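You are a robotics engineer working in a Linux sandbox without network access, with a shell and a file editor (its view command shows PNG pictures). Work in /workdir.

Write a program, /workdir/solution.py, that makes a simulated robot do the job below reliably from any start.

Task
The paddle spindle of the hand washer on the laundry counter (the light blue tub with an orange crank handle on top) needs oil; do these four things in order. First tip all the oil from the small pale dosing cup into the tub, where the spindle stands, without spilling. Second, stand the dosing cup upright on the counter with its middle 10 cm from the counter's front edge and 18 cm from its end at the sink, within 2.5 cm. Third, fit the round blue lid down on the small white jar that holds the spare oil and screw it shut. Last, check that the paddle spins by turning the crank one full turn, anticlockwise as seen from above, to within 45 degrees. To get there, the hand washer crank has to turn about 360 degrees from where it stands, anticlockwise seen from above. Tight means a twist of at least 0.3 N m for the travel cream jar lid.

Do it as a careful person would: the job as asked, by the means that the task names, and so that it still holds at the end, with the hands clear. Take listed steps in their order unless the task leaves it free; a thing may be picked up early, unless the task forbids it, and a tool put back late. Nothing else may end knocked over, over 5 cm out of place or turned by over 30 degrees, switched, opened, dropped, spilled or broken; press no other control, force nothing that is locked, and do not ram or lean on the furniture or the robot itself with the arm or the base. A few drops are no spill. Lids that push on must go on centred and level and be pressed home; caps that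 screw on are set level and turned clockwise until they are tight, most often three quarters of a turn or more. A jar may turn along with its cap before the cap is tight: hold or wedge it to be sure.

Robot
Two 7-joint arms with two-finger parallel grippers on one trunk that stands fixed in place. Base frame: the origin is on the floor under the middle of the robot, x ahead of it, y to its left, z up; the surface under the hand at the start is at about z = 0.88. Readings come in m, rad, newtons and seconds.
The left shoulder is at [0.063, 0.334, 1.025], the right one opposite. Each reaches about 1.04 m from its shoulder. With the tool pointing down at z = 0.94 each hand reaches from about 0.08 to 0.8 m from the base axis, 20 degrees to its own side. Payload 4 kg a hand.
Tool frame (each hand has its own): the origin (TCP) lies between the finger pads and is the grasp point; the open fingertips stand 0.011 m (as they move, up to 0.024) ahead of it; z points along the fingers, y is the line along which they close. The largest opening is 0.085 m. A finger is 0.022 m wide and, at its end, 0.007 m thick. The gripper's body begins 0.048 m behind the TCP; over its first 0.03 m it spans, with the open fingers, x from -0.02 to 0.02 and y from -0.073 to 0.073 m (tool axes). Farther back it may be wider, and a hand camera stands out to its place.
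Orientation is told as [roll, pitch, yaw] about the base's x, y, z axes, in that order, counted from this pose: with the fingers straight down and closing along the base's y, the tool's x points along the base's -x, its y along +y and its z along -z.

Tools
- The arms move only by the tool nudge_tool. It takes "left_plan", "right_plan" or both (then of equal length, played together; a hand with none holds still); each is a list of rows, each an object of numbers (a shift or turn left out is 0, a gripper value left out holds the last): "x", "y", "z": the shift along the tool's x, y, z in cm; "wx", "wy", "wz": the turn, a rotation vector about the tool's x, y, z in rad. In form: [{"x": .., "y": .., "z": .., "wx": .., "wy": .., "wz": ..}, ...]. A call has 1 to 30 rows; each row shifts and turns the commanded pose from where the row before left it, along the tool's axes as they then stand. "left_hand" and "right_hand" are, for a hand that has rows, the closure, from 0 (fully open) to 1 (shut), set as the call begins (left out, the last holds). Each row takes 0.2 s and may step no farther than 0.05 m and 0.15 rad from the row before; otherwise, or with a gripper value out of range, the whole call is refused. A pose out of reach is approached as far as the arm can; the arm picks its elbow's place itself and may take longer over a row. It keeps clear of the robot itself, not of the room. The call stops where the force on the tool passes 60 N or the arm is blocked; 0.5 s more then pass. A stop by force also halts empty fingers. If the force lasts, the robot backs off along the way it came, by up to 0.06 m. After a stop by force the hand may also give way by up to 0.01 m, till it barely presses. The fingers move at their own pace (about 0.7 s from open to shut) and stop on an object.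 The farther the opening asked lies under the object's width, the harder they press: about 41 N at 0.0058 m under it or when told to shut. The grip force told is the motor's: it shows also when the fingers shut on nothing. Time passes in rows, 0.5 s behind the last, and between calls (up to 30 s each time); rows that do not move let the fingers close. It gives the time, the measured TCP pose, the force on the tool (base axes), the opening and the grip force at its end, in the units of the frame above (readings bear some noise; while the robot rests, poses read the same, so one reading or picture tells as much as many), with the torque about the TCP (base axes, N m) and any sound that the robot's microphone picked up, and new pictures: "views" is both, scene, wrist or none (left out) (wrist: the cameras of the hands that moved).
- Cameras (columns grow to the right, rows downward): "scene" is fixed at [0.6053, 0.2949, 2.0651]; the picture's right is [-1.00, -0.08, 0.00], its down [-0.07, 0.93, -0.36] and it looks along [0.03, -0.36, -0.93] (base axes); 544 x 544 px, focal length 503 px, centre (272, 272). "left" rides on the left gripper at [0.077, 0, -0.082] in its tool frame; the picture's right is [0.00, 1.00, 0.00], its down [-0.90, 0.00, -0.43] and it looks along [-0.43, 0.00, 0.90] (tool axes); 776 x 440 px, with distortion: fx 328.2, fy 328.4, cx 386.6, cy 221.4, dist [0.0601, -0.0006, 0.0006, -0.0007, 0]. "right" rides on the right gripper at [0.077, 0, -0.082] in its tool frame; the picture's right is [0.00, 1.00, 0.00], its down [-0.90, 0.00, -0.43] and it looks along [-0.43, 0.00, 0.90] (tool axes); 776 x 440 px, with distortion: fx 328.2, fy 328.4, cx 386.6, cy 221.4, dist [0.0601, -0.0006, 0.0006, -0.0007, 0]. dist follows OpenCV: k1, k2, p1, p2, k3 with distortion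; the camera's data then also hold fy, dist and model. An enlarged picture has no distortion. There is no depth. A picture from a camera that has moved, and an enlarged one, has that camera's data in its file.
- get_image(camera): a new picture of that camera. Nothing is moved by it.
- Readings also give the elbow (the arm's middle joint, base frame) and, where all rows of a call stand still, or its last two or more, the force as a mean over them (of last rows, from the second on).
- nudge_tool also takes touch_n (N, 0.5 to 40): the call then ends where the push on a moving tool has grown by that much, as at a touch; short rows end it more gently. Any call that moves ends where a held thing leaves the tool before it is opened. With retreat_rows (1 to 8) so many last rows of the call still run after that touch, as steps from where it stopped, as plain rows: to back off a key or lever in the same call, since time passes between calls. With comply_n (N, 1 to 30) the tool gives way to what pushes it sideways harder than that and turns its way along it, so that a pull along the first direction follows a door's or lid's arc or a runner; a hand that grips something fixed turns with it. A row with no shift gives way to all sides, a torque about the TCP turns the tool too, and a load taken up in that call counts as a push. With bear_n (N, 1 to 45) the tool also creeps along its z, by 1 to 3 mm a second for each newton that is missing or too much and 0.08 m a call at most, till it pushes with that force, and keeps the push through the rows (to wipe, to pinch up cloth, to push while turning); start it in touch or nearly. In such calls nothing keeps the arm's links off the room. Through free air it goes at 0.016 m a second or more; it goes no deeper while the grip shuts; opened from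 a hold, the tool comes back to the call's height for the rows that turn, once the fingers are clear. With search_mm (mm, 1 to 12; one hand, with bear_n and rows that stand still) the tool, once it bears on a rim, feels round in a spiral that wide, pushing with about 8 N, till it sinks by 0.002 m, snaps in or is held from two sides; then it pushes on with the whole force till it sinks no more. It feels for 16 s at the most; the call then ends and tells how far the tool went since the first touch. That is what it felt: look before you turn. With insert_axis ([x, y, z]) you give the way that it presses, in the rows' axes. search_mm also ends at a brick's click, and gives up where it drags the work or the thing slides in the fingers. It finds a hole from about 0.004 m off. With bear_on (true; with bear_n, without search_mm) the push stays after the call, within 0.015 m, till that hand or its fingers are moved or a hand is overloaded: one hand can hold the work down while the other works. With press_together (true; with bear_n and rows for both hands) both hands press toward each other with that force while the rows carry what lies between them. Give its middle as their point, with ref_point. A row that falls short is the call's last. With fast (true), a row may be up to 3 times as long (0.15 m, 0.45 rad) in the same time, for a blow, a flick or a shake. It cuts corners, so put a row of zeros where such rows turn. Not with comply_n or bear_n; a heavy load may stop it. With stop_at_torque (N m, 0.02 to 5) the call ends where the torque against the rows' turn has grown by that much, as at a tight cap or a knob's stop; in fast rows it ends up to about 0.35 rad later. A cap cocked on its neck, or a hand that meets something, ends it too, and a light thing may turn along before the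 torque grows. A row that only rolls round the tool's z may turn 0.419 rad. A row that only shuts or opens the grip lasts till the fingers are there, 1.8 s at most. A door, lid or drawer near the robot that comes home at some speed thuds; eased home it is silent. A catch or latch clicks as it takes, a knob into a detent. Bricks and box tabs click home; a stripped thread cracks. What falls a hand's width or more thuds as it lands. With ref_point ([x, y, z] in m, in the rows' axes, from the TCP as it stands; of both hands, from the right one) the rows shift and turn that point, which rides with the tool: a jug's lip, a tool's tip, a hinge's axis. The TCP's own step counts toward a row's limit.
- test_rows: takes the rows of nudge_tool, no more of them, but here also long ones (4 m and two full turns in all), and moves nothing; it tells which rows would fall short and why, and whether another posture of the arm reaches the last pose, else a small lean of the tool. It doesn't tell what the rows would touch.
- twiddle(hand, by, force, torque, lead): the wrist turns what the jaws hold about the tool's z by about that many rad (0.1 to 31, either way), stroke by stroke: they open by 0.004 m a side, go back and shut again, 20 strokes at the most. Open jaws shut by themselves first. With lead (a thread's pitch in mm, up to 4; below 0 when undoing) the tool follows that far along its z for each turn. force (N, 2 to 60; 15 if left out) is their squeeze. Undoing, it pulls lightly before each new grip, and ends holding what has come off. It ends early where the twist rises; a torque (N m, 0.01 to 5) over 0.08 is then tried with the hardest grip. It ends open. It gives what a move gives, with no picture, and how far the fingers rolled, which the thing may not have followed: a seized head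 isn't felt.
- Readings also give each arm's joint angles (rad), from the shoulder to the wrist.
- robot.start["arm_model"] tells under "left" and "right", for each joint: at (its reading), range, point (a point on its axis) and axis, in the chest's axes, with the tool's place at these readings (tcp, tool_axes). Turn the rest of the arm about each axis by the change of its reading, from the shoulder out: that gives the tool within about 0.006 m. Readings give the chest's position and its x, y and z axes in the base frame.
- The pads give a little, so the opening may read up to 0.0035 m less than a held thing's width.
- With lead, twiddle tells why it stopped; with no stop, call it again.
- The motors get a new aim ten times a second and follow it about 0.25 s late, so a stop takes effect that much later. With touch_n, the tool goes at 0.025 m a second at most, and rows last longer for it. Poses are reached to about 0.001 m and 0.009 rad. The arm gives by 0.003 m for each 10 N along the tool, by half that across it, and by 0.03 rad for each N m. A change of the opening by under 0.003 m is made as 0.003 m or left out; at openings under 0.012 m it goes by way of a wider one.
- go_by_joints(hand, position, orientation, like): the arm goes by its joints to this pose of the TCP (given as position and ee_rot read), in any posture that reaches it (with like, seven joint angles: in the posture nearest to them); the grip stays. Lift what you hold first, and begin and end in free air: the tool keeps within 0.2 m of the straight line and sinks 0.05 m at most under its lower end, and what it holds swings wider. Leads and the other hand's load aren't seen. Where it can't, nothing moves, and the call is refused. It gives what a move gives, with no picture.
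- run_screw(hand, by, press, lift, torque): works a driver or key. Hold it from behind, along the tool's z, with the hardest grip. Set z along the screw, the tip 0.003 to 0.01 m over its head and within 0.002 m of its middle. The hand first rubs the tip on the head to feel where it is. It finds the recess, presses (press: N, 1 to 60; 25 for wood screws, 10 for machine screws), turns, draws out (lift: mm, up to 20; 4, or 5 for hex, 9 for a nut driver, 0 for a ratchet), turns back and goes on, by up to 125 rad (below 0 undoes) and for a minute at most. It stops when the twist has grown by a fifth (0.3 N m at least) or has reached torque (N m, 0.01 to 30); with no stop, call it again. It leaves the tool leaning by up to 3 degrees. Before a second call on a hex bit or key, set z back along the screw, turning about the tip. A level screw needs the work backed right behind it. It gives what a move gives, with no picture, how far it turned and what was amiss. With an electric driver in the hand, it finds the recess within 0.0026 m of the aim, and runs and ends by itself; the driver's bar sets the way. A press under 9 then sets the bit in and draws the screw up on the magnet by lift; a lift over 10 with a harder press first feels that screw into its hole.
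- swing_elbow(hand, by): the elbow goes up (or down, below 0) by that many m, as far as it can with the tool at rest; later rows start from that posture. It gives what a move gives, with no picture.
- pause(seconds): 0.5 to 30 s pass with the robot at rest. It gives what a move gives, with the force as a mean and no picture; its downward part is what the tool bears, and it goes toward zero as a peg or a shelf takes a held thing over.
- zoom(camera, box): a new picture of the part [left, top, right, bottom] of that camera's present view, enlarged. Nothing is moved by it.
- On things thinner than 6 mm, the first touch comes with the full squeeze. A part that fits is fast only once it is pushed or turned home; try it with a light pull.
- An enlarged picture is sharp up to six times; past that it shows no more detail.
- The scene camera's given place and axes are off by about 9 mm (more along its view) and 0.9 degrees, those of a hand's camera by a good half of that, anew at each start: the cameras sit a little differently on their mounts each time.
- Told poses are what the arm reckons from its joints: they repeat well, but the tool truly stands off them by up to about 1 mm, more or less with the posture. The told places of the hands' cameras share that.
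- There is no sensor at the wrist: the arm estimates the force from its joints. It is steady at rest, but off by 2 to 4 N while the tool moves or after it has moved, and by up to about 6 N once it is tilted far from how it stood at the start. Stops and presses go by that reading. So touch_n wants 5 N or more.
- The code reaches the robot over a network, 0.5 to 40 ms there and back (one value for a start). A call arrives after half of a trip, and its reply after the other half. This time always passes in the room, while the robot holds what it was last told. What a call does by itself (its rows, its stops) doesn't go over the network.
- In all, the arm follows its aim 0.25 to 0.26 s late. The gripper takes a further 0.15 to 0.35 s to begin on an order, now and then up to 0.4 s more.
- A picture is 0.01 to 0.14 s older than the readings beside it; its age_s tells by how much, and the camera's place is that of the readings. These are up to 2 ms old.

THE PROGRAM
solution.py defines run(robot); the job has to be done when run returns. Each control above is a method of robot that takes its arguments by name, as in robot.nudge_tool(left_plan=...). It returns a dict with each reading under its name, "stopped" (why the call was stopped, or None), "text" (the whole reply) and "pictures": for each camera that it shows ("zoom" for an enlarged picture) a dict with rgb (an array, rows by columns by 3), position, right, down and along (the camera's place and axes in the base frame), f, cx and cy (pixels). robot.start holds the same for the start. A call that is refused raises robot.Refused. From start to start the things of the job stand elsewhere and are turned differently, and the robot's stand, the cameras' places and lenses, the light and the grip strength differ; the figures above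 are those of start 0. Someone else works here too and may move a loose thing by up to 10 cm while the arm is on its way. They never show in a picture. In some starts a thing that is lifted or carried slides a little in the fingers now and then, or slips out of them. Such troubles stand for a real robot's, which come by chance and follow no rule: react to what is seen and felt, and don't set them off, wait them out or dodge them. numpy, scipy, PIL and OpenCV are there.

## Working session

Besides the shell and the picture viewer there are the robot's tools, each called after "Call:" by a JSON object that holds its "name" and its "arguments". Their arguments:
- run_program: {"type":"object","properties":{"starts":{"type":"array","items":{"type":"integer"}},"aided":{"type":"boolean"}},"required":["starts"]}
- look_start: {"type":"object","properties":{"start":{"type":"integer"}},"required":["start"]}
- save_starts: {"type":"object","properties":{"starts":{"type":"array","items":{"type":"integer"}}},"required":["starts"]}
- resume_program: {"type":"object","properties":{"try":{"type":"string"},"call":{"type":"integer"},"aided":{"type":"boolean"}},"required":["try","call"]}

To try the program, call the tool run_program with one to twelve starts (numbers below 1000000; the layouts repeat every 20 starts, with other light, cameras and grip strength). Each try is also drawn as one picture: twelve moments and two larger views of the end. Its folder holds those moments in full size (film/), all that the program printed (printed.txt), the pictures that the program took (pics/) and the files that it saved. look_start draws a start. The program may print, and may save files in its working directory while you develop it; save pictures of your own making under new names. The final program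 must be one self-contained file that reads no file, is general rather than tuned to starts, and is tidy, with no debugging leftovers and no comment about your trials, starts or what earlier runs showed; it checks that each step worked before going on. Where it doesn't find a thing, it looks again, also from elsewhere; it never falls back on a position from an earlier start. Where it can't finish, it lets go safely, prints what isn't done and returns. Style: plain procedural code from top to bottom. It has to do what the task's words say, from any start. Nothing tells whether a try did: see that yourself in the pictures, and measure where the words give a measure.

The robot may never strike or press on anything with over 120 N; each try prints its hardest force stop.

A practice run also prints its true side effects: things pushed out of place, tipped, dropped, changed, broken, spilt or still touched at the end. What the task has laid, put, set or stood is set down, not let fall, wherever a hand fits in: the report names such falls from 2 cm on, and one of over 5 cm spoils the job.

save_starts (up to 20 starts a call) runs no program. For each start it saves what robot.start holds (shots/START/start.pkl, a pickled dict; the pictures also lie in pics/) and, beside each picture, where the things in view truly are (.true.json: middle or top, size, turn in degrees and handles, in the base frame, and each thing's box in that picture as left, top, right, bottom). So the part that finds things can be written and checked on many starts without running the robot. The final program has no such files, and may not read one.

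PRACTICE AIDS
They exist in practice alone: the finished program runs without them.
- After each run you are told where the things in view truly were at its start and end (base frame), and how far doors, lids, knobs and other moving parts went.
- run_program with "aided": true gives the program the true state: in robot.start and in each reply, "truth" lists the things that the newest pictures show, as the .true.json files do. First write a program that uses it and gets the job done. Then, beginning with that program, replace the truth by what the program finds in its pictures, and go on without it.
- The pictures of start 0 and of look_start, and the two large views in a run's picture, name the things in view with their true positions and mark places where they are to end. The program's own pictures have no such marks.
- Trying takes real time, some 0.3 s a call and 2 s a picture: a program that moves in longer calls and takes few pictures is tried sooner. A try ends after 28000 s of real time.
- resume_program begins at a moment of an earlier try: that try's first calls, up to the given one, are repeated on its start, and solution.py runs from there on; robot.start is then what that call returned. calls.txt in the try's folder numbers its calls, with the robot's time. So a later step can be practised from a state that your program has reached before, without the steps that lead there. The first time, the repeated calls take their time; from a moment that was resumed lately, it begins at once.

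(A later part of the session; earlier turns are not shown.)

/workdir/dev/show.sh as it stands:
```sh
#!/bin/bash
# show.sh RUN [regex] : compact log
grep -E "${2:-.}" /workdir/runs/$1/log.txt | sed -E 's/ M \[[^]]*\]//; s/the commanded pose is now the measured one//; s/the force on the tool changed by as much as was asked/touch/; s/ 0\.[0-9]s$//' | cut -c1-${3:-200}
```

```bash
cd /workdir/dev; bash show.sh 065_start115 "straighten|tighten|free_grip|Trace|Error" 210 | cut -c1-190; cat ../runs/065_start115/printed.txt
```

```text
1 straighten:286 l t139.2 [0.6292, 0.0906, 1.4311] q [-0.4,1.0,-2.2,1.7,-0.8,-1.2,2.0] F [0.6, -3.4, 3.8] w 0.0848 0.1 {left: 20} 
2 straighten:289 l t147.3 [0.6299, 0.0897, 1.4296] q [0.2,-0.0,-0.2,1.7,0.1,-0.2,-0.1] F [0.9, -4.9, 4.6] w 0.0848 0.1 {hand: left, position: [0.63, 0.09, 1.43], orientation: [3.142, 1.501, 
2 straighten:289 r t147.3 [0.4524, -0.5003, 1.2477] q [-1.8,0.8,-1.9,1.3,0.2,1.3,0.8] F [0.5, -2.0, 1.1] w 0.0851 0.1 {hand: left, position: [0.63, 0.09, 1.43], orientation: [3.142, 1.501, -
3 straighten:289 l t152.7 [0.5799, 0.0998, 1.2402] q [0.4,0.3,0.1,0.9,-0.0,1.5,0.0] F [2.3, -2.9, 1.8] w 0.0848 0.0 {hand: left, position: [0.58, 0.1, 1.24], orientation: [0.0, 0.436, 2.705]
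3 straighten:289 r t152.7 [0.4524, -0.5003, 1.2477] q [-1.8,0.8,-1.9,1.3,0.2,1.3,0.8] F [0.3, -1.9, 0.1] w 0.0851 0.1 {hand: left, position: [0.58, 0.1, 1.24], orientation: [0.0, 0.436, 2.70
  > free_grip -23 off 0 lean 0 clear 0.084
  > free_grip 70 off 0 lean 62 clear 0.160
26 tighten_lid:803 l t198.1 [0.3306, 0.4327, 1.0415] q [-0.2,0.2,0.8,1.9,-0.5,1.6,-0.7] F [0.4, -3.5, 2.0] w 0.0805 0.1 {left: 19} 
27 straighten:286 r t201.4 [0.5803, -0.2799, 1.2809] q [-0.6,0.3,-1.2,1.0,0.5,1.5,-0.3] F [-0.6, -1.8, 0.2] w 0.0851 0.1 {right: 14} 
28 straighten:289 l t205.0 [0.331, 0.4328, 1.0415] q [-0.2,0.2,0.8,1.9,-0.5,1.6,-0.7] F [0.7, -2.1, 1.9] w 0.0805 0.1 {hand: right, position: [0.58, -0.28, 1.28], orientation: [0.0, 0.524, -
28 straighten:289 r t205.0 [0.58, -0.2795, 1.28] q [0.1,0.2,-0.0,1.0,0.0,1.4,0.0] F [-0.7, -1.8, 0.5] w 0.0851 0.0 {hand: right, position: [0.58, -0.28, 1.28], orientation: [0.0, 0.524, -3.0
29 straighten:289 l t210.3 [0.331, 0.4328, 1.0415] q [-0.2,0.2,0.8,1.9,-0.5,1.6,-0.7] F [1.4, -2.4, 1.1] w 0.0805 0.1 {hand: right, position: [0.68, -0.27, 1.43], orientation: [3.142, 1.501,
29 straighten:289 r t210.3 [0.6798, -0.2699, 1.4297] q [0.1,0.0,-0.0,1.7,0.1,-0.2,-0.1] F [-2.6, -0.7, 1.8] w 0.0851 0.0 {hand: right, position: [0.68, -0.27, 1.43], orientation: [3.142, 1.5
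30 tighten_lid:805 r t216.1 [0.3048, 0.3397, 0.9488] q [1.0,0.7,-0.4,1.9,-0.3,-0.5,0.5] F [0.3, 0.5, 0.4] w 0.0851 0.1 {right: 26} 
31 tighten_lid:806 r t217.6 [0.303, 0.3405, 0.9019] q [1.0,0.8,-0.4,1.9,-0.2,-0.6,0.4] F [0.5, 1.0, 0.4] w 0.0851 0.1 {right: 5} 
32 tighten_lid:807 r t219.8 [0.303, 0.3405, 0.902] q [1.0,0.8,-0.4,1.9,-0.2,-0.6,0.4] F [0.5, 1.1, 0.4] w 0.056 24.6 {right: 1, right_hand: 1.0} 
33 tighten_lid:809 l t222.3 [0.3039, 0.3575, 0.9406] q [-0.1,0.2,0.7,2.3,-0.6,1.2,-0.6] F [2.1, -2.4, 2.2] w 0.0805 0.0 {left: 10} 
34 tighten_lid:812 l t224.0 [0.304, 0.3575, 0.9408] q [-0.1,0.2,0.7,2.3,-0.6,1.2,-0.6] F [4.1, -1.7, 1.4] w 0.0572 24.4 {left: 1, left_hand: 1.0} 
35 tighten_lid:814 l t234.3 [0.312, 0.3541, 0.9403] q [0.0,0.4,0.5,2.0,-0.3,1.4,-0.1] F [2.6, -1.7, -0.7] w 0.0572 24.5 {left: 30, stop_at_torque: 0.8} stopped in row 29 (left hand): the tor
36 tighten_lid:816 l t235.4 [0.312, 0.3542, 0.9404] q [0.0,0.4,0.5,2.0,-0.3,1.4,-0.1] F [2.0, -0.8, -0.8] w 0.0752 0.1 {left: 1, left_hand: 0.118} 
37 tighten_lid:822 l t236.6 [0.312, 0.3541, 0.9403] q [0.0,0.4,0.5,2.0,-0.3,1.4,-0.1] F [1.9, -0.9, -0.7] w 0.0805 0.1 {left: 1, left_hand: 0.059} 
38 tighten_lid:824 l t239.1 [0.3309, 0.4336, 1.0416] q [-0.2,0.2,0.8,1.9,-0.5,1.5,-0.7] F [0.4, -1.5, 1.5] w 0.0805 0.1 {left: 10} 
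39 tighten_lid:825 l t242.5 [0.5004, 0.4199, 1.1593] q [0.1,0.4,0.5,1.1,-0.2,1.7,-0.6] F [0.6, -0.9, 1.6] w 0.0805 0.0 {left: 14} 
40 tighten_lid:826 r t243.8 [0.3029, 0.3418, 0.9021] q [1.0,0.8,-0.4,1.9,-0.3,-0.6,0.4] F [-1.4, -0.6, -1.0] w 0.0851 0.1 {right: 1, right_hand: 0.0} 
41 tighten_lid:827 r t245.3 [0.3032, 0.3415, 1.002] q [1.0,0.6,-0.3,1.8,-0.4,-0.4,0.5] F [0.1, 1.0, 1.9] w 0.0851 0.1 {right: 5} 
42 tighten_lid:830 r t246.1 [0.3025, 0.3412, 1.0029] q [1.0,0.6,-0.3,1.8,-0.4,-0.4,0.5] F [-0.5, -0.6, 1.2] w 0.0851 0.0 {right: 1, views: wrist} 
44 straighten:286 r t253.0 [0.6802, -0.2688, 1.4308] q [0.2,0.0,0.1,1.7,0.1,-0.2,-0.1] F [-2.2, -0.1, 1.2] w 0.0605 0.1 {right: 26} 
45 straighten:289 l t253.8 [0.5002, 0.4199, 1.1595] q [0.1,0.4,0.5,1.1,-0.2,1.7,-0.6] F [1.3, -1.2, -0.7] w 0.0805 0.0 {hand: right, position: [0.68, -0.27, 1.43], orientation: [3.142, 1.501
45 straighten:289 r t253.8 [0.68, -0.2696, 1.4297] q [0.2,0.0,0.1,1.7,0.1,-0.2,-0.1] F [-3.2, -0.6, 1.3] w 0.0605 0.1 {hand: right, position: [0.68, -0.27, 1.43], orientation: [3.142, 1.501,
46 straighten:289 l t259.1 [0.5002, 0.42, 1.1595] q [0.1,0.4,0.5,1.1,-0.2,1.7,-0.6] F [2.3, 0.4, -0.3] w 0.0805 0.1 {hand: right, position: [0.58, -0.28, 1.28], orientation: [0.0, 0.524, -3.
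46 straighten:289 r t259.1 [0.5804, -0.2801, 1.2796] q [0.1,0.2,-0.0,1.0,0.0,1.4,0.0] F [0.0, -0.8, 1.9] w 0.0605 0.0 {hand: right, position: [0.58, -0.28, 1.28], orientation: [0.0, 0.524, -
```

```bash
cd /workdir/dev; cp main.py main_v4.py; cat main.py wrap.py > ../solution.py
```

```text
(no output)
```

Call:
{"name": "run_program", "arguments": {"starts": [129], "aided": true}}

```text
start 129: the program ran to its end; ended at 330 s after 134 calls; force stops 0; side effects: none; picture: runs/066_start129/film.png
truly, at the start (base frame, m): dosing cup middle [0.502, 0.068, 0.911], turned -159.0 degrees; hand washer middle [0.636, -0.259, 0.98], turned 92.0 degrees; laundry counter top [0.428, 0.38, 0.88], turned -90.0 degrees; travel cream jar middle [0.392, 0.233, 0.903], turned 114.0 degrees; hand washer crank middle [0.663, -0.258, 1.028], turned to -0.0 degrees (shut 0.0, open 360.0); blue sock middle [0.429, 0.085, 0.883], its own corners [[0.478, 0.159, 0.883], [0.42, 0.182, 0.883], [0.352, 0.019, 0.883], [0.409, -0.028, 0.883]], 100% lying open; scouring sponge middle [0.4, -0.32, 0.896]; travel cream jar lid middle [0.58, 0.06, 0.886], turned 90.0 degrees; red sock middle [0.536, 0.304, 0.883], its own corners [[0.557, 0.392, 0.883], [0.494, 0.394, 0.883], [0.486, 0.215, 0.883], [0.555, 0.189, 0.883]], 100% lying open
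truly, at the end (base frame, m): dosing cup middle [0.378, -0.187, 0.908], turned -138.0 degrees; hand washer middle [0.637, -0.268, 0.98], turned 95.0 degrees; laundry counter top [0.428, 0.38, 0.88], turned -90.0 degrees; travel cream jar middle [0.393, 0.233, 0.903], turned 108.0 degrees; hand washer crank middle [0.663, -0.264, 1.028], turned to 365.4 degrees (shut 0.0, open 360.0); red sock middle [0.536, 0.304, 0.883], its own corners [[0.557, 0.392, 0.883], [0.494, 0.394, 0.883], [0.486, 0.215, 0.883], [0.555, 0.189, 0.883]], 100% lying open; green flannel middle [0.437, 0.553, 0.883], its own corners [[0.574, 0.411, 0.886], [0.581, 0.671, 0.888], [0.317, 0.685, 0.883], [0.309, 0.425, 0.883]], 100% lying open; travel cream jar lid middle [0.393, 0.233, 0.924], turned -175.0 degrees; canvas shoe middle [0.7, 0.48, 0.943], turned 98.0 degrees; laundry soap bar middle [0.66, 0.17, 0.893], turned 90.0 degrees; scouring sponge middle [0.4, -0.32, 0.896]; blue sock middle [0.438, 0.079, 0.883], its own corners [[0.481, 0.156, 0.883], [0.422, 0.177, 0.883], [0.368, 0.006, 0.883], [0.429, -0.035, 0.883]], 100% lying open
truly, parts that move: hand washer crank turns from 0 (shut) to 360 (open) degrees: -0 at the start, -0 to 365.4 on the way, 365.4 at the end; tap spout turns from 0 (shut) to 60 (open) degrees: 0 at the start, 0 to 0 on the way, 0 at the end; hot tap turns from 0 (shut) to 85 (open) degrees: 0 at the start, 0 to 0 on the way, 0 at the end
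Done: pour the oil into the tub.
Done: stand the cup at its place.
Done: screw the lid on the jar.
Done: turn the crank once.
```

Call:
{"name": "run_program", "arguments": {"starts": [126,128,131,133,134,135,136,138,139], "aided": true}}

```text
start 126: the program ran to its end; ended at 275 s after 111 calls; force stops 0; side effects: none; picture: runs/067_start126/film.png
truly, at the start (base frame, m): dosing cup middle [0.368, -0.151, 0.908], turned -80.0 degrees; hand washer middle [0.705, -0.256, 0.98], turned -180.0 degrees; laundry counter top [0.478, 0.38, 0.88], turned -90.0 degrees; travel cream jar middle [0.353, 0.098, 0.903], turned 85.0 degrees; hand washer crank middle [0.705, -0.23, 1.028], turned to -0.0 degrees (shut 0.0, open 360.0); blue sock middle [0.478, 0.085, 0.883], its own corners [[0.527, 0.161, 0.883], [0.469, 0.184, 0.883], [0.4, 0.018, 0.883], [0.456, -0.029, 0.883]], 100% lying open; scouring sponge middle [0.45, -0.32, 0.896]
truly, at the end (base frame, m): dosing cup middle [0.427, -0.185, 0.908], turned -71.0 degrees; hand washer middle [0.705, -0.256, 0.98], turned -179.0 degrees; laundry counter top [0.478, 0.38, 0.88], turned -90.0 degrees; travel cream jar middle [0.354, 0.097, 0.903], turned 79.0 degrees; hand washer crank middle [0.705, -0.23, 1.028], turned to 359.7 degrees (shut 0.0, open 360.0); green flannel middle [0.487, 0.553, 0.883], its own corners [[0.624, 0.411, 0.886], [0.631, 0.671, 0.888], [0.367, 0.685, 0.883], [0.359, 0.425, 0.883]], 100% lying open; red sock middle [0.586, 0.304, 0.883], its own corners [[0.607, 0.392, 0.883], [0.544, 0.394, 0.883], [0.536, 0.215, 0.883], [0.605, 0.189, 0.883]], 100% lying open; canvas shoe middle [0.75, 0.48, 0.943], turned 98.0 degrees; laundry soap bar middle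 [0.71, 0.17, 0.893], turned 90.0 degrees; travel cream jar lid middle [0.354, 0.097, 0.925], turned 167.0 degrees; blue sock middle [0.478, 0.085, 0.883], its own corners [[0.527, 0.161, 0.883], [0.469, 0.184, 0.883], [0.4, 0.018, 0.883], [0.456, -0.029, 0.883]], 100% lying open; scouring sponge middle [0.45, -0.32, 0.896]
truly, parts that move: hand washer crank turns from 0 (shut) to 360 (open) degrees: -0 at the start, -0.1 to 359.8 on the way, 359.7 at the end; tap spout turns from 0 (shut) to 60 (open) degrees: 0 at the start, 0 to 0 on the way, 0 at the end; right laundry counter door turns from 0 (shut) to 100 (open) degrees: 0 at the start, 0 to 0 on the way, 0 at the end; mould remover spray trigger turns from 0 (shut) to 20 (open) degrees: -0 at the start, -0 to -0 on the way, -0 at the end; top middle laundry counter drawer slides from 0 (shut) to 380 (open) mm: 0 at the start, 0 to 0 on the way, 0 at the end; hot tap turns from 0 (shut) to 85 (open) degrees: 0 at the start, 0 to 0 on the way, 0 at the end
Done: pour the oil into the tub.
Done: stand the cup at its place.
Done: screw the lid on the jar.
Done: turn the crank once.

start 128: the program ran to its end; ended at 346 s after 139 calls; force stops 0; side effects: none; picture: runs/067_start128/film.png
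truly, at the start (base frame, m): dosing cup middle [0.498, 0.119, 0.911], turned 109.0 degrees; hand washer middle [0.655, -0.18, 0.98], turned -29.0 degrees; laundry counter top [0.428, 0.43, 0.88], turned -90.0 degrees; travel cream jar middle [0.423, 0.375, 0.903], turned -86.0 degrees; hand washer crank middle [0.642, -0.203, 1.028], turned to 0.0 degrees (shut 0.0, open 360.0); blue sock middle [0.429, 0.136, 0.883], its own corners [[0.477, 0.21, 0.883], [0.419, 0.235, 0.883], [0.354, 0.065, 0.883], [0.414, 0.022, 0.883]], 100% lying open; scouring sponge middle [0.4, -0.27, 0.896]; travel cream jar lid middle [0.58, 0.11, 0.886], turned 90.0 degrees
truly, at the end (base frame, m): dosing cup middle [0.381, -0.138, 0.908], turned 131.0 degrees; hand washer middle [0.66, -0.183, 0.98], turned -26.0 degrees; laundry counter top [0.428, 0.43, 0.88], turned -90.0 degrees; travel cream jar middle [0.423, 0.371, 0.903], turned -142.0 degrees; hand washer crank middle [0.645, -0.206, 1.028], turned to 350.9 degrees (shut 0.0, open 360.0); travel cream jar lid middle [0.423, 0.371, 0.924], turned 154.0 degrees; red sock middle [0.536, 0.354, 0.883], its own corners [[0.557, 0.442, 0.883], [0.494, 0.444, 0.883], [0.486, 0.264, 0.883], [0.555, 0.239, 0.883]], 100% lying open; canvas shoe middle [0.7, 0.53, 0.943], turned 98.0 degrees; green flannel middle [0.437, 0.603, 0.883], its own corners [[0.575, 0.461, 0.886], [0.581, 0.72, 0.888], [0.317, 0.734, 0.883], [0.309, 0.474, 0.883]], 100% lying open; laundry soap bar middle [0.66, 0.22, 0.893], turned 90.0 degrees; blue sock middle [0.441, 0.132, 0.883], its own corners [[0.483, 0.206, 0.883], [0.424, 0.23, 0.883], [0.377, 0.052, 0.883], [0.444, 0.019, 0.883]], 100% lying open; mould remover spray trigger middle [0.867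, 0.05, 1.105], turned to -0.0 degrees (shut 0.0, open 20.0); scrubbing brush middle [0.78, 0.217, 0.922], turned 95.0 degrees; scouring sponge middle [0.4, -0.27, 0.896]
truly, parts that move: hand washer crank turns from 0 (shut) to 360 (open) degrees: 0 at the start, 0 to 350.9 on the way, 350.9 at the end; tap spout turns from 0 (shut) to 60 (open) degrees: 0 at the start, 0 to 0 on the way, 0 at the end; top middle laundry counter drawer slides from 0 (shut) to 380 (open) mm: 0 at the start, 0 to 0 on the way, 0 at the end; mould remover spray trigger turns from 0 (shut) to 20 (open) degrees: -0 at the start, -0 to -0 on the way, -0 at the end
Done: pour the oil into the tub.
Done: stand the cup at its place.
Done: screw the lid on the jar.
Done: turn the crank once.

start 131: the program ran to its end; ended at 268 s after 112 calls; force stops 0; side effects: none; picture: runs/067_start131/film.png
truly, at the start (base frame, m): dosing cup middle [0.354, 0.142, 0.908], turned 63.0 degrees; hand washer middle [0.666, -0.234, 0.98], turned -178.0 degrees; laundry counter top [0.428, 0.38, 0.88], turned -90.0 degrees; travel cream jar middle [0.328, 0.29, 0.903], turned 89.0 degrees; hand washer crank middle [0.665, -0.207, 1.028], turned to -0.0 degrees (shut 0.0, open 360.0); scouring sponge middle [0.4, -0.32, 0.896]; blue sock middle [0.428, 0.085, 0.883], its own corners [[0.478, 0.161, 0.883], [0.419, 0.184, 0.883], [0.35, 0.018, 0.883], [0.406, -0.029, 0.883]], 100% lying open; red sock middle [0.536, 0.304, 0.883], its own corners [[0.557, 0.392, 0.883], [0.494, 0.394, 0.883], [0.486, 0.214, 0.883], [0.555, 0.189, 0.883]], 100% lying open
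truly, at the end (base frame, m): dosing cup middle [0.379, -0.191, 0.908], turned -56.0 degrees; hand washer middle [0.665, -0.233, 0.98], turned -177.0 degrees; laundry counter top [0.428, 0.38, 0.88], turned -90.0 degrees; travel cream jar middle [0.331, 0.291, 0.903], turned 86.0 degrees; hand washer crank middle [0.664, -0.207, 1.028], turned to 360.8 degrees (shut 0.0, open 360.0); red sock middle [0.536, 0.304, 0.883], its own corners [[0.557, 0.392, 0.883], [0.494, 0.394, 0.883], [0.486, 0.214, 0.883], [0.555, 0.189, 0.883]], 100% lying open; green flannel middle [0.437, 0.553, 0.883], its own corners [[0.575, 0.411, 0.886], [0.581, 0.67, 0.888], [0.317, 0.684, 0.883], [0.309, 0.424, 0.883]], 100% lying open; travel cream jar lid middle [0.331, 0.291, 0.924], turned -159.0 degrees; canvas shoe middle [0.7, 0.48, 0.943], turned 98.0 degrees; laundry soap bar middle [0.66, 0.17, 0.893], turned 90.0 degrees; mould remover spray trigger middle [0.867, 0.0, 1.105], turned to -0.0 degrees (shut 0.0, open 20.0); blue sock middle [0.428, 0.085, 0.883], its own corners [[0.478, 0.161, 0.883], [0.419, 0.184, 0.883], [0.35, 0.018, 0.883], [0.406, -0.029, 0.883]], 100% lying open
truly, parts that move: hand washer crank turns from 0 (shut) to 360 (open) degrees: -0 at the start, -0.1 to 361.2 on the way, 360.8 at the end; tap spout turns from 0 (shut) to 60 (open) degrees: 0 at the start, 0 to 0 on the way, 0 at the end; mould remover spray trigger turns from 0 (shut) to 20 (open) degrees: -0 at the start, -0 to -0 on the way, -0 at the end; hot tap turns from 0 (shut) to 85 (open) degrees: 0 at the start, 0 to 0 on the way, 0 at the end
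Done: pour the oil into the tub.
Done: stand the cup at its place.
Done: screw the lid on the jar.
Done: turn the crank once.

start 133: the program ran to its end; ended at 295 s after 117 calls; force stops 0; side effects: none; picture: runs/067_start133/film.png
truly, at the start (base frame, m): dosing cup middle [0.399, -0.04, 0.908], turned -20.0 degrees; hand washer middle [0.682, -0.169, 0.98], turned -7.0 degrees; laundry counter top [0.378, 0.43, 0.88], turned -90.0 degrees; travel cream jar middle [0.304, 0.367, 0.903], turned 26.0 degrees; hand washer crank middle [0.679, -0.196, 1.028], turned to -0.0 degrees (shut 0.0, open 360.0); blue sock middle [0.378, 0.135, 0.883], its own corners [[0.428, 0.211, 0.883], [0.369, 0.234, 0.883], [0.3, 0.068, 0.883], [0.356, 0.021, 0.883]], 100% lying open; scouring sponge middle [0.35, -0.27, 0.896]; travel cream jar lid middle [0.53, 0.11, 0.886], turned 90.0 degrees
truly, at the end (base frame, m): dosing cup middle [0.33, -0.141, 0.908], turned -27.0 degrees; hand washer middle [0.662, -0.079, 0.98], turned -5.0 degrees; laundry counter top [0.378, 0.43, 0.88], turned -90.0 degrees; travel cream jar middle [0.307, 0.367, 0.903], turned 21.0 degrees; hand washer crank middle [0.659, -0.106, 1.028], turned to 358.8 degrees (shut 0.0, open 360.0); red sock middle [0.486, 0.354, 0.883], its own corners [[0.507, 0.442, 0.883], [0.444, 0.444, 0.883], [0.436, 0.264, 0.883], [0.505, 0.239, 0.883]], 100% lying open; travel cream jar lid middle [0.307, 0.367, 0.924], turned -152.0 degrees; canvas shoe middle [0.65, 0.53, 0.943], turned 98.0 degrees; mould remover spray trigger middle [0.817, 0.05, 1.105], turned to -0.0 degrees (shut 0.0, open 20.0); laundry soap bar middle [0.61, 0.22, 0.893], turned 90.0 degrees; green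 flannel middle [0.387, 0.603, 0.883], its own corners [[0.525, 0.461, 0.886], [0.531, 0.72, 0.888], [0.267, 0.734, 0.883], [0.259, 0.474, 0.883]], 100% lying open; scrubbing brush middle [0.73, 0.217, 0.922], turned 95.0 degrees; mould remover spray middle [0.78, 0.05, 1.015], turned -180.0 degrees; blue sock middle [0.378, 0.135, 0.883], its own corners [[0.428, 0.211, 0.883], [0.369, 0.234, 0.883], [0.3, 0.068, 0.883], [0.356, 0.021, 0.883]], 100% lying open
truly, parts that move: hand washer crank turns from 0 (shut) to 360 (open) degrees: -0 at the start, -0.2 to 358.9 on the way, 358.8 at the end; tap spout turns from 0 (shut) to 60 (open) degrees: 0 at the start, 0 to 0 on the way, 0 at the end; mould remover spray trigger turns from 0 (shut) to 20 (open) degrees: -0 at the start, -0 to -0 on the way, -0 at the end; top middle laundry counter drawer slides from 0 (shut) to 380 (open) mm: 0 at the start, 0 to 0 on the way, 0 at the end
Done: pour the oil into the tub.
Done: stand the cup at its place.
Done: screw the lid on the jar.
Done: turn the crank once.

start 134: the program ran to its end; ended at 275 s after 111 calls; force stops 0; side effects: none; picture: runs/067_start134/film.png
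truly, at the start (base frame, m): dosing cup middle [0.336, 0.062, 0.908], turned 25.0 degrees; hand washer middle [0.621, -0.263, 0.98], turned -86.0 degrees; laundry counter top [0.428, 0.33, 0.88], turned -90.0 degrees; travel cream jar middle [0.318, 0.185, 0.903], turned -114.0 degrees; hand washer crank middle [0.594, -0.265, 1.028], turned to 0.0 degrees (shut 0.0, open 360.0); blue sock middle [0.428, 0.035, 0.883], its own corners [[0.477, 0.111, 0.883], [0.419, 0.134, 0.883], [0.35, -0.032, 0.883], [0.406, -0.079, 0.883]], 100% lying open; scouring sponge middle [0.4, -0.37, 0.896]; red sock middle [0.536, 0.254, 0.883], its own corners [[0.557, 0.342, 0.883], [0.494, 0.344, 0.883], [0.486, 0.165, 0.883], [0.555, 0.139, 0.883]], 100% lying open; travel cream jar lid middle [0.58, 0.01, 0.886], turned 90.0 degrees
truly, at the end (base frame, m): dosing cup middle [0.379, -0.238, 0.908], turned -87.0 degrees; hand washer middle [0.621, -0.264, 0.98], turned -85.0 degrees; laundry counter top [0.428, 0.33, 0.88], turned -90.0 degrees; travel cream jar middle [0.321, 0.183, 0.903], turned -119.0 degrees; hand washer crank middle [0.595, -0.266, 1.028], turned to 359.1 degrees (shut 0.0, open 360.0); green flannel middle [0.437, 0.503, 0.883], its own corners [[0.574, 0.361, 0.886], [0.581, 0.621, 0.888], [0.317, 0.635, 0.883], [0.309, 0.375, 0.883]], 100% lying open; canvas shoe middle [0.7, 0.43, 0.943], turned 98.0 degrees; red sock middle [0.536, 0.254, 0.883], its own corners [[0.557, 0.342, 0.883], [0.494, 0.344, 0.883], [0.486, 0.165, 0.883], [0.555, 0.139, 0.883]], 100% lying open; travel cream jar lid middle [0.321, 0.183, 0.924], turned 177.0 degrees; laundry soap bar middle [0.66, 0.12, 0.893], turned 90.0 degrees; scouring sponge middle [0.4, -0.37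, 0.896]
truly, parts that move: hand washer crank turns from 0 (shut) to 360 (open) degrees: 0 at the start, 0 to 359.1 on the way, 359.1 at the end; tap spout turns from 0 (shut) to 60 (open) degrees: 0 at the start, 0 to 0 on the way, 0 at the end; top middle laundry counter drawer slides from 0 (shut) to 380 (open) mm: 0 at the start, 0 to 0 on the way, 0 at the end; mould remover spray trigger turns from 0 (shut) to 20 (open) degrees: -0 at the start, -0 to -0 on the way, -0 at the end
Done: pour the oil into the tub.
Done: stand the cup at its place.
Done: screw the lid on the jar.
Done: turn the crank once.

start 135: the program ran to its end; ended at 331 s after 136 calls; force stops 0; side effects: none; picture: runs/067_start135/film.png
truly, at the start (base frame, m): dosing cup middle [0.499, 0.162, 0.909], turned -49.0 degrees; hand washer middle [0.665, -0.163, 0.98], turned 166.0 degrees; laundry counter top [0.428, 0.43, 0.88], turned -90.0 degrees; travel cream jar middle [0.304, 0.348, 0.903], turned -17.0 degrees; hand washer crank middle [0.672, -0.137, 1.028], turned to 0.0 degrees (shut 0.0, open 360.0); blue sock middle [0.428, 0.135, 0.883], its own corners [[0.477, 0.21, 0.883], [0.419, 0.234, 0.883], [0.35, 0.068, 0.883], [0.407, 0.021, 0.883]], 100% lying open; scouring sponge middle [0.4, -0.27, 0.896]; travel cream jar lid middle [0.58, 0.11, 0.886], turned 90.0 degrees
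truly, at the end (base frame, m): dosing cup middle [0.38, -0.137, 0.908], turned -43.0 degrees; hand washer middle [0.665, -0.162, 0.98], turned 168.0 degrees; laundry counter top [0.428, 0.43, 0.88], turned -90.0 degrees; travel cream jar middle [0.306, 0.348, 0.903], turned -20.0 degrees; hand washer crank middle [0.672, -0.136, 1.028], turned to 355.8 degrees (shut 0.0, open 360.0); red sock middle [0.536, 0.354, 0.883], its own corners [[0.557, 0.442, 0.883], [0.494, 0.444, 0.883], [0.486, 0.265, 0.883], [0.555, 0.239, 0.883]], 100% lying open; travel cream jar lid middle [0.306, 0.348, 0.925], turned -148.0 degrees; canvas shoe middle [0.7, 0.53, 0.943], turned 98.0 degrees; green flannel middle [0.437, 0.603, 0.883], its own corners [[0.574, 0.461, 0.886], [0.581, 0.721, 0.888], [0.317, 0.735, 0.883], [0.309, 0.475, 0.883]], 100% lying open; laundry soap bar middle [0.66, 0.22, 0.893], turned 90.0 degrees; mould remover spray trigger middle [0.867, 0.05, 1.105], turned to -0.0 degrees (shut 0.0, open 20.0); blue sock middle [0.43, 0.133, 0.883], its own corners [[0.476, 0.208, 0.883], [0.418, 0.232, 0.883], [0.356, 0.06, 0.883], [0.418, 0.019, 0.883]], 100% lying open; scrubbing brush middle [0.78, 0.217, 0.922], turned 95.0 degrees
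truly, parts that move: hand washer crank turns from 0 (shut) to 360 (open) degrees: 0 at the start, 0 to 355.8 on the way, 355.8 at the end; tap spout turns from 0 (shut) to 60 (open) degrees: 0 at the start, 0 to 0 on the way, 0 at the end; top middle laundry counter drawer slides from 0 (shut) to 380 (open) mm: 0 at the start, 0 to 0 on the way, 0 at the end; mould remover spray trigger turns from 0 (shut) to 20 (open) degrees: -0 at the start, -0 to -0 on the way, -0 at the end
Done: pour the oil into the tub.
Done: stand the cup at its place.
Done: screw the lid on the jar.
Done: turn the crank once.

start 136: the program ran to its end; ended at 286 s after 116 calls; force stops 0; side effects: none; picture: runs/067_start136/film.png
truly, at the start (base frame, m): dosing cup middle [0.261, -0.15, 0.908], turned -37.0 degrees; hand washer middle [0.577, -0.287, 0.98], turned 71.0 degrees; laundry counter top [0.378, 0.33, 0.88], turned -90.0 degrees; travel cream jar middle [0.346, 0.315, 0.903], turned 21.0 degrees; hand washer crank middle [0.602, -0.295, 1.028], turned to -0.0 degrees (shut 0.0, open 360.0); blue sock middle [0.378, 0.035, 0.883], its own corners [[0.428, 0.111, 0.883], [0.369, 0.134, 0.883], [0.3, -0.032, 0.883], [0.356, -0.079, 0.883]], 100% lying open; scouring sponge middle [0.35, -0.37, 0.896]; travel cream jar lid middle [0.53, 0.01, 0.886], turned 90.0 degrees; red sock middle [0.486, 0.254, 0.883], its own corners [[0.507, 0.342, 0.883], [0.444, 0.344, 0.883], [0.436, 0.164, 0.883], [0.505, 0.139, 0.883]], 100% lying open; laundry soap bar middle [0.61, 0.12, 0.893], turned 90.0 degrees
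truly, at the end (base frame, m): dosing cup middle [0.327, -0.238, 0.908], turned -35.0 degrees; hand washer middle [0.572, -0.288, 0.98], turned 71.0 degrees; laundry counter top [0.378, 0.33, 0.88], turned -90.0 degrees; travel cream jar middle [0.347, 0.311, 0.903], turned -3.0 degrees; hand washer crank middle [0.598, -0.296, 1.028], turned to 362.9 degrees (shut 0.0, open 360.0); canvas shoe middle [0.65, 0.43, 0.943], turned 98.0 degrees; travel cream jar lid middle [0.347, 0.311, 0.924], turned -173.0 degrees; green flannel middle [0.387, 0.503, 0.883], its own corners [[0.525, 0.361, 0.886], [0.531, 0.62, 0.888], [0.267, 0.634, 0.883], [0.259, 0.374, 0.883]], 100% lying open; red sock middle [0.486, 0.254, 0.883], its own corners [[0.507, 0.342, 0.883], [0.444, 0.344, 0.883], [0.436, 0.164, 0.883], [0.505, 0.139, 0.883]], 100% lying open; laundry soap bar middle [0.61, 0.12, 0.893], turned 90.0 degrees; scouring sponge middle [0.35, -0.37, 0.896]
truly, parts that move: hand washer crank turns from 0 (shut) to 360 (open) degrees: -0 at the start, -1.2 to 362.9 on the way, 362.9 at the end; mould remover spray trigger turns from 0 (shut) to 20 (open) degrees: -0 at the start, -0 to -0 on the way, -0 at the end; tap spout turns from 0 (shut) to 60 (open) degrees: 0 at the start, 0 to 0 on the way, 0 at the end; window sash turns from 0 (shut) to 80 (open) degrees: 0 at the start, 0 to 0 on the way, 0 at the end; hot tap turns from 0 (shut) to 85 (open) degrees: 0 at the start, 0 to 0 on the way, 0 at the end
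Done: pour the oil into the tub.
Done: stand the cup at its place.
Done: screw the lid on the jar.
Done: turn the crank once.

start 138: the program ran to its end; ended at 277 s after 111 calls; force stops 0; side effects: none; picture: runs/067_start138/film.png
truly, at the start (base frame, m): dosing cup middle [0.254, 0.143, 0.908], turned 167.0 degrees; hand washer middle [0.62, -0.261, 0.98], turned -96.0 degrees; laundry counter top [0.378, 0.38, 0.88], turned -90.0 degrees; travel cream jar middle [0.363, 0.299, 0.903], turned 41.0 degrees; hand washer crank middle [0.593, -0.258, 1.028], turned to 0.0 degrees (shut 0.0, open 360.0); blue sock middle [0.378, 0.085, 0.883], its own corners [[0.427, 0.161, 0.883], [0.369, 0.184, 0.883], [0.3, 0.018, 0.883], [0.356, -0.029, 0.883]], 100% lying open; scouring sponge middle [0.35, -0.32, 0.896]; travel cream jar lid middle [0.53, 0.06, 0.886], turned 90.0 degrees; red sock middle [0.486, 0.304, 0.883], its own corners [[0.507, 0.392, 0.883], [0.444, 0.394, 0.883], [0.436, 0.215, 0.883], [0.505, 0.189, 0.883]], 100% lying open; laundry soap bar middle [0.61, 0.17, 0.893], turned 90.0 degrees
truly, at the end (base frame, m): dosing cup middle [0.333, -0.185, 0.908], turned -167.0 degrees; hand washer middle [0.619, -0.262, 0.98], turned -94.0 degrees; laundry counter top [0.378, 0.38, 0.88], turned -90.0 degrees; travel cream jar middle [0.365, 0.3, 0.903], turned 31.0 degrees; hand washer crank middle [0.593, -0.259, 1.028], turned to 356.7 degrees (shut 0.0, open 360.0); travel cream jar lid middle [0.365, 0.3, 0.924], turned -166.0 degrees; canvas shoe middle [0.65, 0.48, 0.943], turned 98.0 degrees; red sock middle [0.486, 0.304, 0.883], its own corners [[0.507, 0.392, 0.883], [0.444, 0.394, 0.883], [0.436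, 0.215, 0.883], [0.505, 0.189, 0.883]], 100% lying open; green flannel middle [0.387, 0.553, 0.883], its own corners [[0.524, 0.411, 0.886], [0.531, 0.671, 0.888], [0.267, 0.685, 0.883], [0.259, 0.425, 0.883]], 100% lying open; laundry soap bar middle [0.61, 0.17, 0.893], turned 90.0 degrees; scrubbing brush middle [0.73, 0.167, 0.922], turned 95.0 degrees; mould remover spray trigger middle [0.817, 0.0, 1.105], turned to -0.0 degrees (shut 0.0, open 20.0); scouring sponge middle [0.35, -0.32, 0.896]
truly, parts that move: hand washer crank turns from 0 (shut) to 360 (open) degrees: 0 at the start, -1.1 to 357.8 on the way, 356.7 at the end; mould remover spray trigger turns from 0 (shut) to 20 (open) degrees: -0 at the start, -0 to -0 on the way, -0 at the end; tap spout turns from 0 (shut) to 60 (open) degrees: 0 at the start, 0 to 0 on the way, 0 at the end; right laundry counter door turns from 0 (shut) to 100 (open) degrees: 0 at the start, 0 to 0 on the way, 0 at the end; hot tap turns from 0 (shut) to 85 (open) degrees: 0 at the start, 0 to 0 on the way, 0 at the end
Done: pour the oil into the tub.
Done: stand the cup at its place.
Done: screw the lid on the jar.
Done: turn the crank once.

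start 139: the program ran to its end; ended at 273 s after 111 calls; force stops 0; side effects: none; picture: runs/067_start139/film.png
truly, at the start (base frame, m): dosing cup middle [0.455, 0.09, 0.908], turned 13.0 degrees; hand washer middle [0.546, -0.204, 0.98], turned 92.0 degrees; laundry counter top [0.378, 0.43, 0.88], turned -90.0 degrees; travel cream jar middle [0.266, 0.291, 0.903], turned 135.0 degrees; hand washer crank middle [0.573, -0.203, 1.028], turned to 0.0 degrees (shut 0.0, open 360.0); blue sock middle [0.378, 0.135, 0.883], its own corners [[0.428, 0.211, 0.883], [0.369, 0.234, 0.883], [0.3, 0.068, 0.883], [0.356, 0.021, 0.883]], 100% lying open; scouring sponge middle [0.35, -0.27, 0.896]; travel cream jar lid middle [0.53, 0.11, 0.886], turned 90.0 degrees; red sock middle [0.486, 0.354, 0.883], its own corners [[0.507, 0.442, 0.883], [0.444, 0.444, 0.883], [0.436, 0.264, 0.883], [0.505, 0.239, 0.883]], 100% lying open
truly, at the end (base frame, m): dosing cup middle [0.326, -0.138, 0.908], turned -91.0 degrees; hand washer middle [0.541, -0.206, 0.98], turned 94.0 degrees; laundry counter top [0.378, 0.43, 0.88], turned -90.0 degrees; travel cream jar middle [0.269, 0.29, 0.903], turned 129.0 degrees; hand washer crank middle [0.567, -0.205, 1.028], turned to 359.8 degrees (shut 0.0, open 360.0); red sock middle [0.486, 0.354, 0.883], its own corners [[0.507, 0.442, 0.883], [0.444, 0.444, 0.883], [0.436, 0.264, 0.883], [0.505, 0.239, 0.883]], 100% lying open; canvas shoe middle [0.65, 0.53, 0.943], turned 98.0 degrees; green flannel middle [0.387, 0.603, 0.883], its own corners [[0.525, 0.461, 0.886], [0.531, 0.72, 0.888], [0.267, 0.734, 0.883], [0.259, 0.474, 0.883]], 100% lying open; laundry soap bar middle [0.61, 0.22, 0.893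], turned 90.0 degrees; travel cream jar lid middle [0.269, 0.29, 0.924], turned -172.0 degrees; scrubbing brush middle [0.73, 0.217, 0.922], turned 95.0 degrees; blue sock middle [0.378, 0.135, 0.883], its own corners [[0.428, 0.211, 0.883], [0.369, 0.234, 0.883], [0.3, 0.068, 0.883], [0.356, 0.021, 0.883]], 100% lying open; scouring sponge middle [0.35, -0.27, 0.896]
truly, parts that move: hand washer crank turns from 0 (shut) to 360 (open) degrees: 0 at the start, 0 to 359.8 on the way, 359.8 at the end; tap spout turns from 0 (shut) to 60 (open) degrees: 0 at the start, 0 to 0 on the way, 0 at the end; top middle laundry counter drawer slides from 0 (shut) to 380 (open) mm: 0 at the start, 0 to 0 on the way, 0 at the end
Done: pour the oil into the tub.
Done: stand the cup at its place.
Done: screw the lid on the jar.
Done: turn the crank once.
```

```bash
cd /workdir/runs; grep -E "start_lid|tighten_lid" 067_start128/log.txt | sed -E 's/q \[[^]]*\] //; s/the commanded pose.*//' | cut -c1-230; echo; grep -E "MOVED hand washer|pour_oil|look_at|find_ring tub|find_washer|plan_pour" 067_start133/log.txt | sed -E 's/q \[[^]]*\] //; s/ M \[[^]]*\]//' | cut -c1-150
```

```text
74 start_lid:764 l t179.3 [0.4648, 0.3299, 0.9788] F [-1.2, 0.2, -0.6] M [0.02, -0.04, -0.11] w 0.0584 20.1 {left: 16} 
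75 start_lid:765 l t180.0 [0.4646, 0.3295, 0.9788] F [-1.3, 0.2, -0.4] M [0.0, -0.06, -0.11] w 0.0584 20.3 {left: 1, views: wrist} 
76 start_lid:775 l t181.9 [0.422, 0.3766, 0.9575] F [-0.3, -1.0, 0.5] M [0.16, -0.01, -0.02] w 0.0584 19.7 {left: 6} 
77 start_lid:776 l t186.0 [0.4217, 0.3759, 0.9442] F [-0.8, -1.4, -0.3] M [0.21, -0.03, -0.01] w 0.0584 19.7 {left: 21, touch_n: 6} stopped in row 18 (left hand): the force on the tool changed by as much as was asked; 
78 start_lid:778 l t187.3 [0.4228, 0.3758, 0.9412] F [-3.2, -2.1, 17.3] M [0.0, 0.15, -0.09] w 0.0584 20.0 {left: 4, bear_n: 20} 
79 start_lid:780 l t190.4 [0.4234, 0.3757, 0.9308] F [-4.0, -0.2, 17.0] M [0.07, 0.07, 0.08] w 0.058 19.1 {left: 13, bear_n: 20, stop_at_torque: 0.6, ref_point: [-0.0, -0.0, 0.012]} 
80 start_lid:780 l t193.5 [0.4244, 0.3755, 0.9195] F [-1.7, 0.5, 17.6] M [-0.15, 0.13, 0.18] w 0.0564 16.6 {left: 13, bear_n: 20, stop_at_torque: 0.6, ref_point: [-0.0, -0.0, 0.012]} 
81 start_lid:780 l t196.6 [0.4243, 0.3746, 0.9115] F [-1.4, -2.4, 16.5] M [0.09, 0.11, 0.16] w 0.0568 17.8 {left: 13, bear_n: 20, stop_at_torque: 0.6, ref_point: [-0.0, -0.0, 0.012]} 
82 start_lid:782 l t198.8 [0.4241, 0.3747, 0.9119] F [-0.3, 0.1, 0.0] M [-0.07, 0.2, 0.12] w 0.0808 0.1 {left: 1, left_hand: 0.059} 
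83 start_lid:783 l t199.9 [0.4215, 0.3748, 0.9631] F [0.4, -0.3, 0.2] M [-0.08, 0.1, -0.09] w 0.0808 0.1 {left: 3} 
84 start_lid:783 l t200.6 [0.4241, 0.3753, 0.9714] F [-1.1, 0.5, 0.4] M [-0.15, -0.05, -0.03] w 0.0808 0.1 {left: 1} 
85 start_lid:785 l t203.0 [0.3891, 0.3971, 1.0204] F [-0.8, 0.2, 0.0] M [0.0, -0.04, -0.08] w 0.0808 0.0 {left: 8} 
86 start_lid:786 l t203.7 [0.3891, 0.3971, 1.0201] F [-1.0, 0.4, 0.0] M [-0.02, -0.07, -0.09] w 0.0808 0.1 {left: 1, views: wrist} 
87 tighten_lid:803 l t207.9 [0.4611, 0.4569, 1.0412] F [-1.7, -1.9, -0.9] M [0.27, 0.03, 0.13] w 0.0808 0.1 {left: 18} 
91 tighten_lid:805 r t223.1 [0.4216, 0.3675, 0.9504] F [2.7, 1.6, 1.6] M [-0.36, 0.61, 0.28] w 0.0853 0.0 {right: 26} 
92 tighten_lid:806 r t224.6 [0.4209, 0.3688, 0.9015] F [3.2, 2.8, 0.8] M [-0.37, 0.59, 0.29] w 0.0853 0.1 {right: 5} 
93 tighten_lid:807 r t226.4 [0.4211, 0.3687, 0.9017] F [3.4, 2.8, 0.8] M [-0.37, 0.61, 0.29] w 0.0555 19.9 {right: 1, right_hand: 1.0} 
94 tighten_lid:809 l t228.9 [0.4242, 0.3844, 0.9406] F [0.1, 0.1, -0.1] M [0.08, 0.26, -0.11] w 0.0808 0.1 {left: 10} 
95 tighten_lid:812 l t230.8 [0.4241, 0.3843, 0.9412] F [0.6, 0.3, -1.0] M [-0.06, 0.3, -0.11] w 0.0576 19.5 {left: 1, left_hand: 1.0} 
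96 tighten_lid:814 l t237.3 [0.4321, 0.3804, 0.9406] F [-0.3, -0.4, -0.3] M [0.08, 0.25, 0.15] w 0.0576 19.7 {left: 30, stop_at_torque: 0.8} 
97 tighten_lid:816 l t238.4 [0.4325, 0.3812, 0.9409] F [1.4, -0.5, 0.8] M [0.25, 0.32, -0.08] w 0.0756 0.1 {left: 1, left_hand: 0.118} 
98 tighten_lid:821 l t241.1 [0.4246, 0.3846, 0.9408] F [0.7, 1.8, 0.7] M [-0.11, 0.42, -0.1] w 0.0756 0.1 {left: 11} 
99 tighten_lid:812 l t242.7 [0.4242, 0.3848, 0.9413] F [-2.1, 0.5, -0.4] M [-0.03, 0.19, 0.03] w 0.0584 20.0 {left: 1, left_hand: 1.0} 
100 tighten_lid:814 l t252.9 [0.4331, 0.3794, 0.9421] F [2.0, -0.2, 2.3] M [0.18, 0.27, 0.44] w 0.0568 17.3 {left: 30, stop_at_torque: 0.8} 
101 tighten_lid:816 l t254.0 [0.4318, 0.3807, 0.9411] F [0.4, 0.3, -0.6] M [0.19, 0.17, -0.1] w 0.0748 0.1 {left: 1, left_hand: 0.118} 
102 tighten_lid:821 l t256.7 [0.4254, 0.3848, 0.9408] F [0.4, -1.4, -0.6] M [0.1, 0.26, -0.23] w 0.0748 0.0 {left: 11} 
103 tighten_lid:812 l t258.5 [0.4242, 0.3849, 0.9427] F [-3.0, -1.1, 1.4] M [0.04, 0.38, -0.08] w 0.0564 19.9 {left: 1, left_hand: 1.0} 
104 tighten_lid:814 l t264.1 [0.4286, 0.3863, 0.9426] F [-0.1, 1.3, -0.1] M [-0.01, 0.37, -0.04] w 0.0568 19.4 {left: 30, stop_at_torque: 0.8} stopped in row 15 (left hand): the torque grew by the amount asked; 
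105 tighten_lid:816 l t265.2 [0.429, 0.386, 0.9426] F [-0.2, -0.4, 0.3] M [0.13, 0.23, 0.06] w 0.0756 0.0 {left: 1, left_hand: 0.118} 
106 tighten_lid:822 l t266.3 [0.429, 0.386, 0.9426] F [-0.2, -0.4, 0.2] M [0.13, 0.23, 0.04] w 0.0808 0.1 {left: 1, left_hand: 0.059} 
107 tighten_lid:824 l t268.0 [0.4602, 0.4559, 1.0408] F [0.6, -1.2, -0.7] M [0.09, 0.28, -0.08] w 0.0808 0.1 {left: 6} 
108 tighten_lid:825 l t271.4 [0.4999, 0.4205, 1.1604] F [-1.4, -0.6, -0.5] M [-0.15, -0.03, 0.13] w 0.0808 0.1 {left: 14} 
109 tighten_lid:826 r t272.5 [0.4216, 0.3682, 0.9025] F [2.4, 2.0, 0.9] M [-0.31, 0.6, 0.22] w 0.0853 0.0 {right: 1, right_hand: 0.0} 
110 tighten_lid:827 r t274.0 [0.4216, 0.368, 1.002] F [2.7, 1.2, 0.8] M [-0.28, 0.46, 0.17] w 0.0853 0.0 {right: 5} 
111 tighten_lid:830 r t274.7 [0.4214, 0.3683, 1.0022] F [2.7, 1.1, 0.6] M [-0.23, 0.44, 0.19] w 0.0853 0.1 {right: 1, views: wrist} 

  > find_ring tub [ 0.681 -0.176  1.04 ] ERR [0. 1.] 0.8s
  > find_washer True crank 260.0 bridge 86.0 TRUE 263 83.0 0.9s
   MOVED hand washer [0.682, -0.169, 0.98] -> [0.661, -0.08, 0.98] 0
  > plan_pour [1.14, 1.15, 1.15, 1.15, 1.15, 1.15] 0.7s
23 pour_oil:722 l t51.7 [0.6261, -0.1309, 1.1993] F [0.7, 0.6, -0.3] w 0.0527 29.1 {left: 23} 
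24 pour_oil:723 l t53.2 [0.626, -0.1306, 1.1996] F [0.7, 0.5, -0.3] w 0.0527 29.3 {left: 1, right: 1, views: wrist} 
24 pour_oil:723 r t53.2 [0.4496, -0.5004, 1.25] F [-1.5, -0.1, -3.5] w 0.0853 0.1 {left: 1, right: 1, views: wrist} 
  > find_ring tub [ 0.6595 -0.0895  1.04  ] ERR [-0.5 -1.5] 0.0s
25 pour_oil:725 l t57.6 [0.4193, 0.1495, 1.2003] F [2.2, -1.0, -0.5] w 0.0527 29.7 {left: 19} 
26 look_at_washer:585 r t61.0 [0.6109, -0.1879, 1.3] F [-0.5, 1.4, -2.8] w 0.0853 0.0 {right: 14} 
27 look_at_washer:586 r t61.7 [0.6111, -0.1882, 1.2998] F [-0.4, 1.7, -3.0] w 0.0853 0.1 {right: 1, views: wrist} 
  > find_ring tub [ 0.66  -0.086  1.04 ] ERR [0. 2.] 0.1s
  > find_washer True crank 265.0 bridge 84.0 TRUE 263 83.0 0.1s
28 pour_oil:727 r t64.8 [0.4502, -0.4999, 1.2491] F [-0.4, 0.2, -3.5] w 0.0853 0.1 {right: 9} 
  > plan_pour [1.14, 1.15, 1.14, 1.15, 1.15, 1.14] 0.6s
29 pour_oil:722 l t70.0 [0.6594, -0.0867, 1.1984] F [0.7, 0.7, -0.5] w 0.0527 29.8 {left: 20} 
30 pour_oil:723 l t70.7 [0.6592, -0.0865, 1.1989] F [0.6, 0.8, -0.5] w 0.0527 29.5 {left: 1, right: 1, views: wrist} 
30 pour_oil:723 r t70.7 [0.451, -0.5, 1.2492] F [0.1, -0.4, -4.2] w 0.0853 0.0 {left: 1, right: 1, views: wrist} 
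  > find_ring tub [ 0.6595 -0.0895  1.04  ] ERR [-0.5 -1.5] 0.1s
31 pour_oil:729 l t71.7 [0.6602, -0.0867, 1.2008] F [0.9, 0.4, -0.7] w 0.0527 29.7 {left: 2} 
32 pour_oil:730 l t73.0 [0.6603, -0.0866, 1.2007] F [1.7, 0.2, -1.4] w 0.0527 29.3 {hand: left, by: 0.2} left hand out of reach, approached as far as 
32 pour_oil:730 r t73.0 [0.451, -0.5, 1.2492] F [0.0, -0.3, -4.2] w 0.0853 0.0 {hand: left, by: 0.2} left hand out of reach, approached as far as the 
33 pour_oil:731 l t75.3 [0.6043, -0.045, 1.1339] F [0.9, -0.1, -0.2] w 0.0527 30.0 {left: 9} 
34 pour_oil:732 l t81.9 [0.6221, -0.0464, 1.1477] F [0.8, -0.3, 1.1] w 0.0527 28.9 {left: 30} 
35 pour_oil:732 l t86.4 [0.6072, -0.0672, 1.1349] F [1.2, -1.1, 1.0] w 0.0527 29.7 {left: 20} 
36 pour_oil:733 l t91.0 [0.6073, -0.0672, 1.1352] F [1.1, -0.8, 0.9] w 0.0527 29.6 {seconds: 4} 
36 pour_oil:733 r t91.0 [0.451, -0.5, 1.2492] F [0.0, -1.0, -2.9] w 0.0853 0.1 {seconds: 4} 
37 pour_oil:734 l t97.5 [0.6228, -0.0424, 1.145] F [1.9, 0.9, -1.0] w 0.0527 29.5 {left: 30} 
38 pour_oil:734 l t102.2 [0.6052, -0.0453, 1.1357] F [2.4, -0.6, 0.7] w 0.0527 29.9 {left: 21} 
39 pour_oil:735 l t104.7 [0.6601, -0.0864, 1.1988] F [0.6, 0.4, -0.8] w 0.0527 29.7 {left: 8} 
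40 pour_oil:736 l t105.4 [0.6598, -0.0867, 1.1989] F [0.6, 0.5, -0.6] w 0.0527 29.4 {left: 1, views: wrist} 
91 look_at_washer:585 r t233.7 [0.5904, -0.098, 1.2997] F [-1.3, -1.0, -1.6] w 0.0605 0.1 {right: 8} 
92 look_at_washer:586 r t234.4 [0.5904, -0.0983, 1.2998] F [-1.3, -1.0, -1.6] w 0.0605 0.0 {right: 1, views: wrist} 
  > find_ring tub [ 0.66  -0.086  1.04 ] ERR [0. 2.] 0.1s
  > find_washer True crank 264.0 bridge 84.0 TRUE 263 83.0 0.1s
116 look_at_washer:585 r t294.3 [0.5917, -0.0964, 1.2997] F [-1.5, -0.2, -1.8] w 0.0596 0.0 {right: 8} 
117 look_at_washer:586 r t295.0 [0.5917, -0.0967, 1.2997] F [-1.5, -0.2, -1.9] w 0.0596 0.1 {right: 1, views: wrist} 
  > find_ring tub [ 0.66  -0.086  1.04 ] ERR [-1.  1.] 0.1s
  > find_washer True crank 266.0 bridge 84.0 TRUE 264 85.0 0.1s
```

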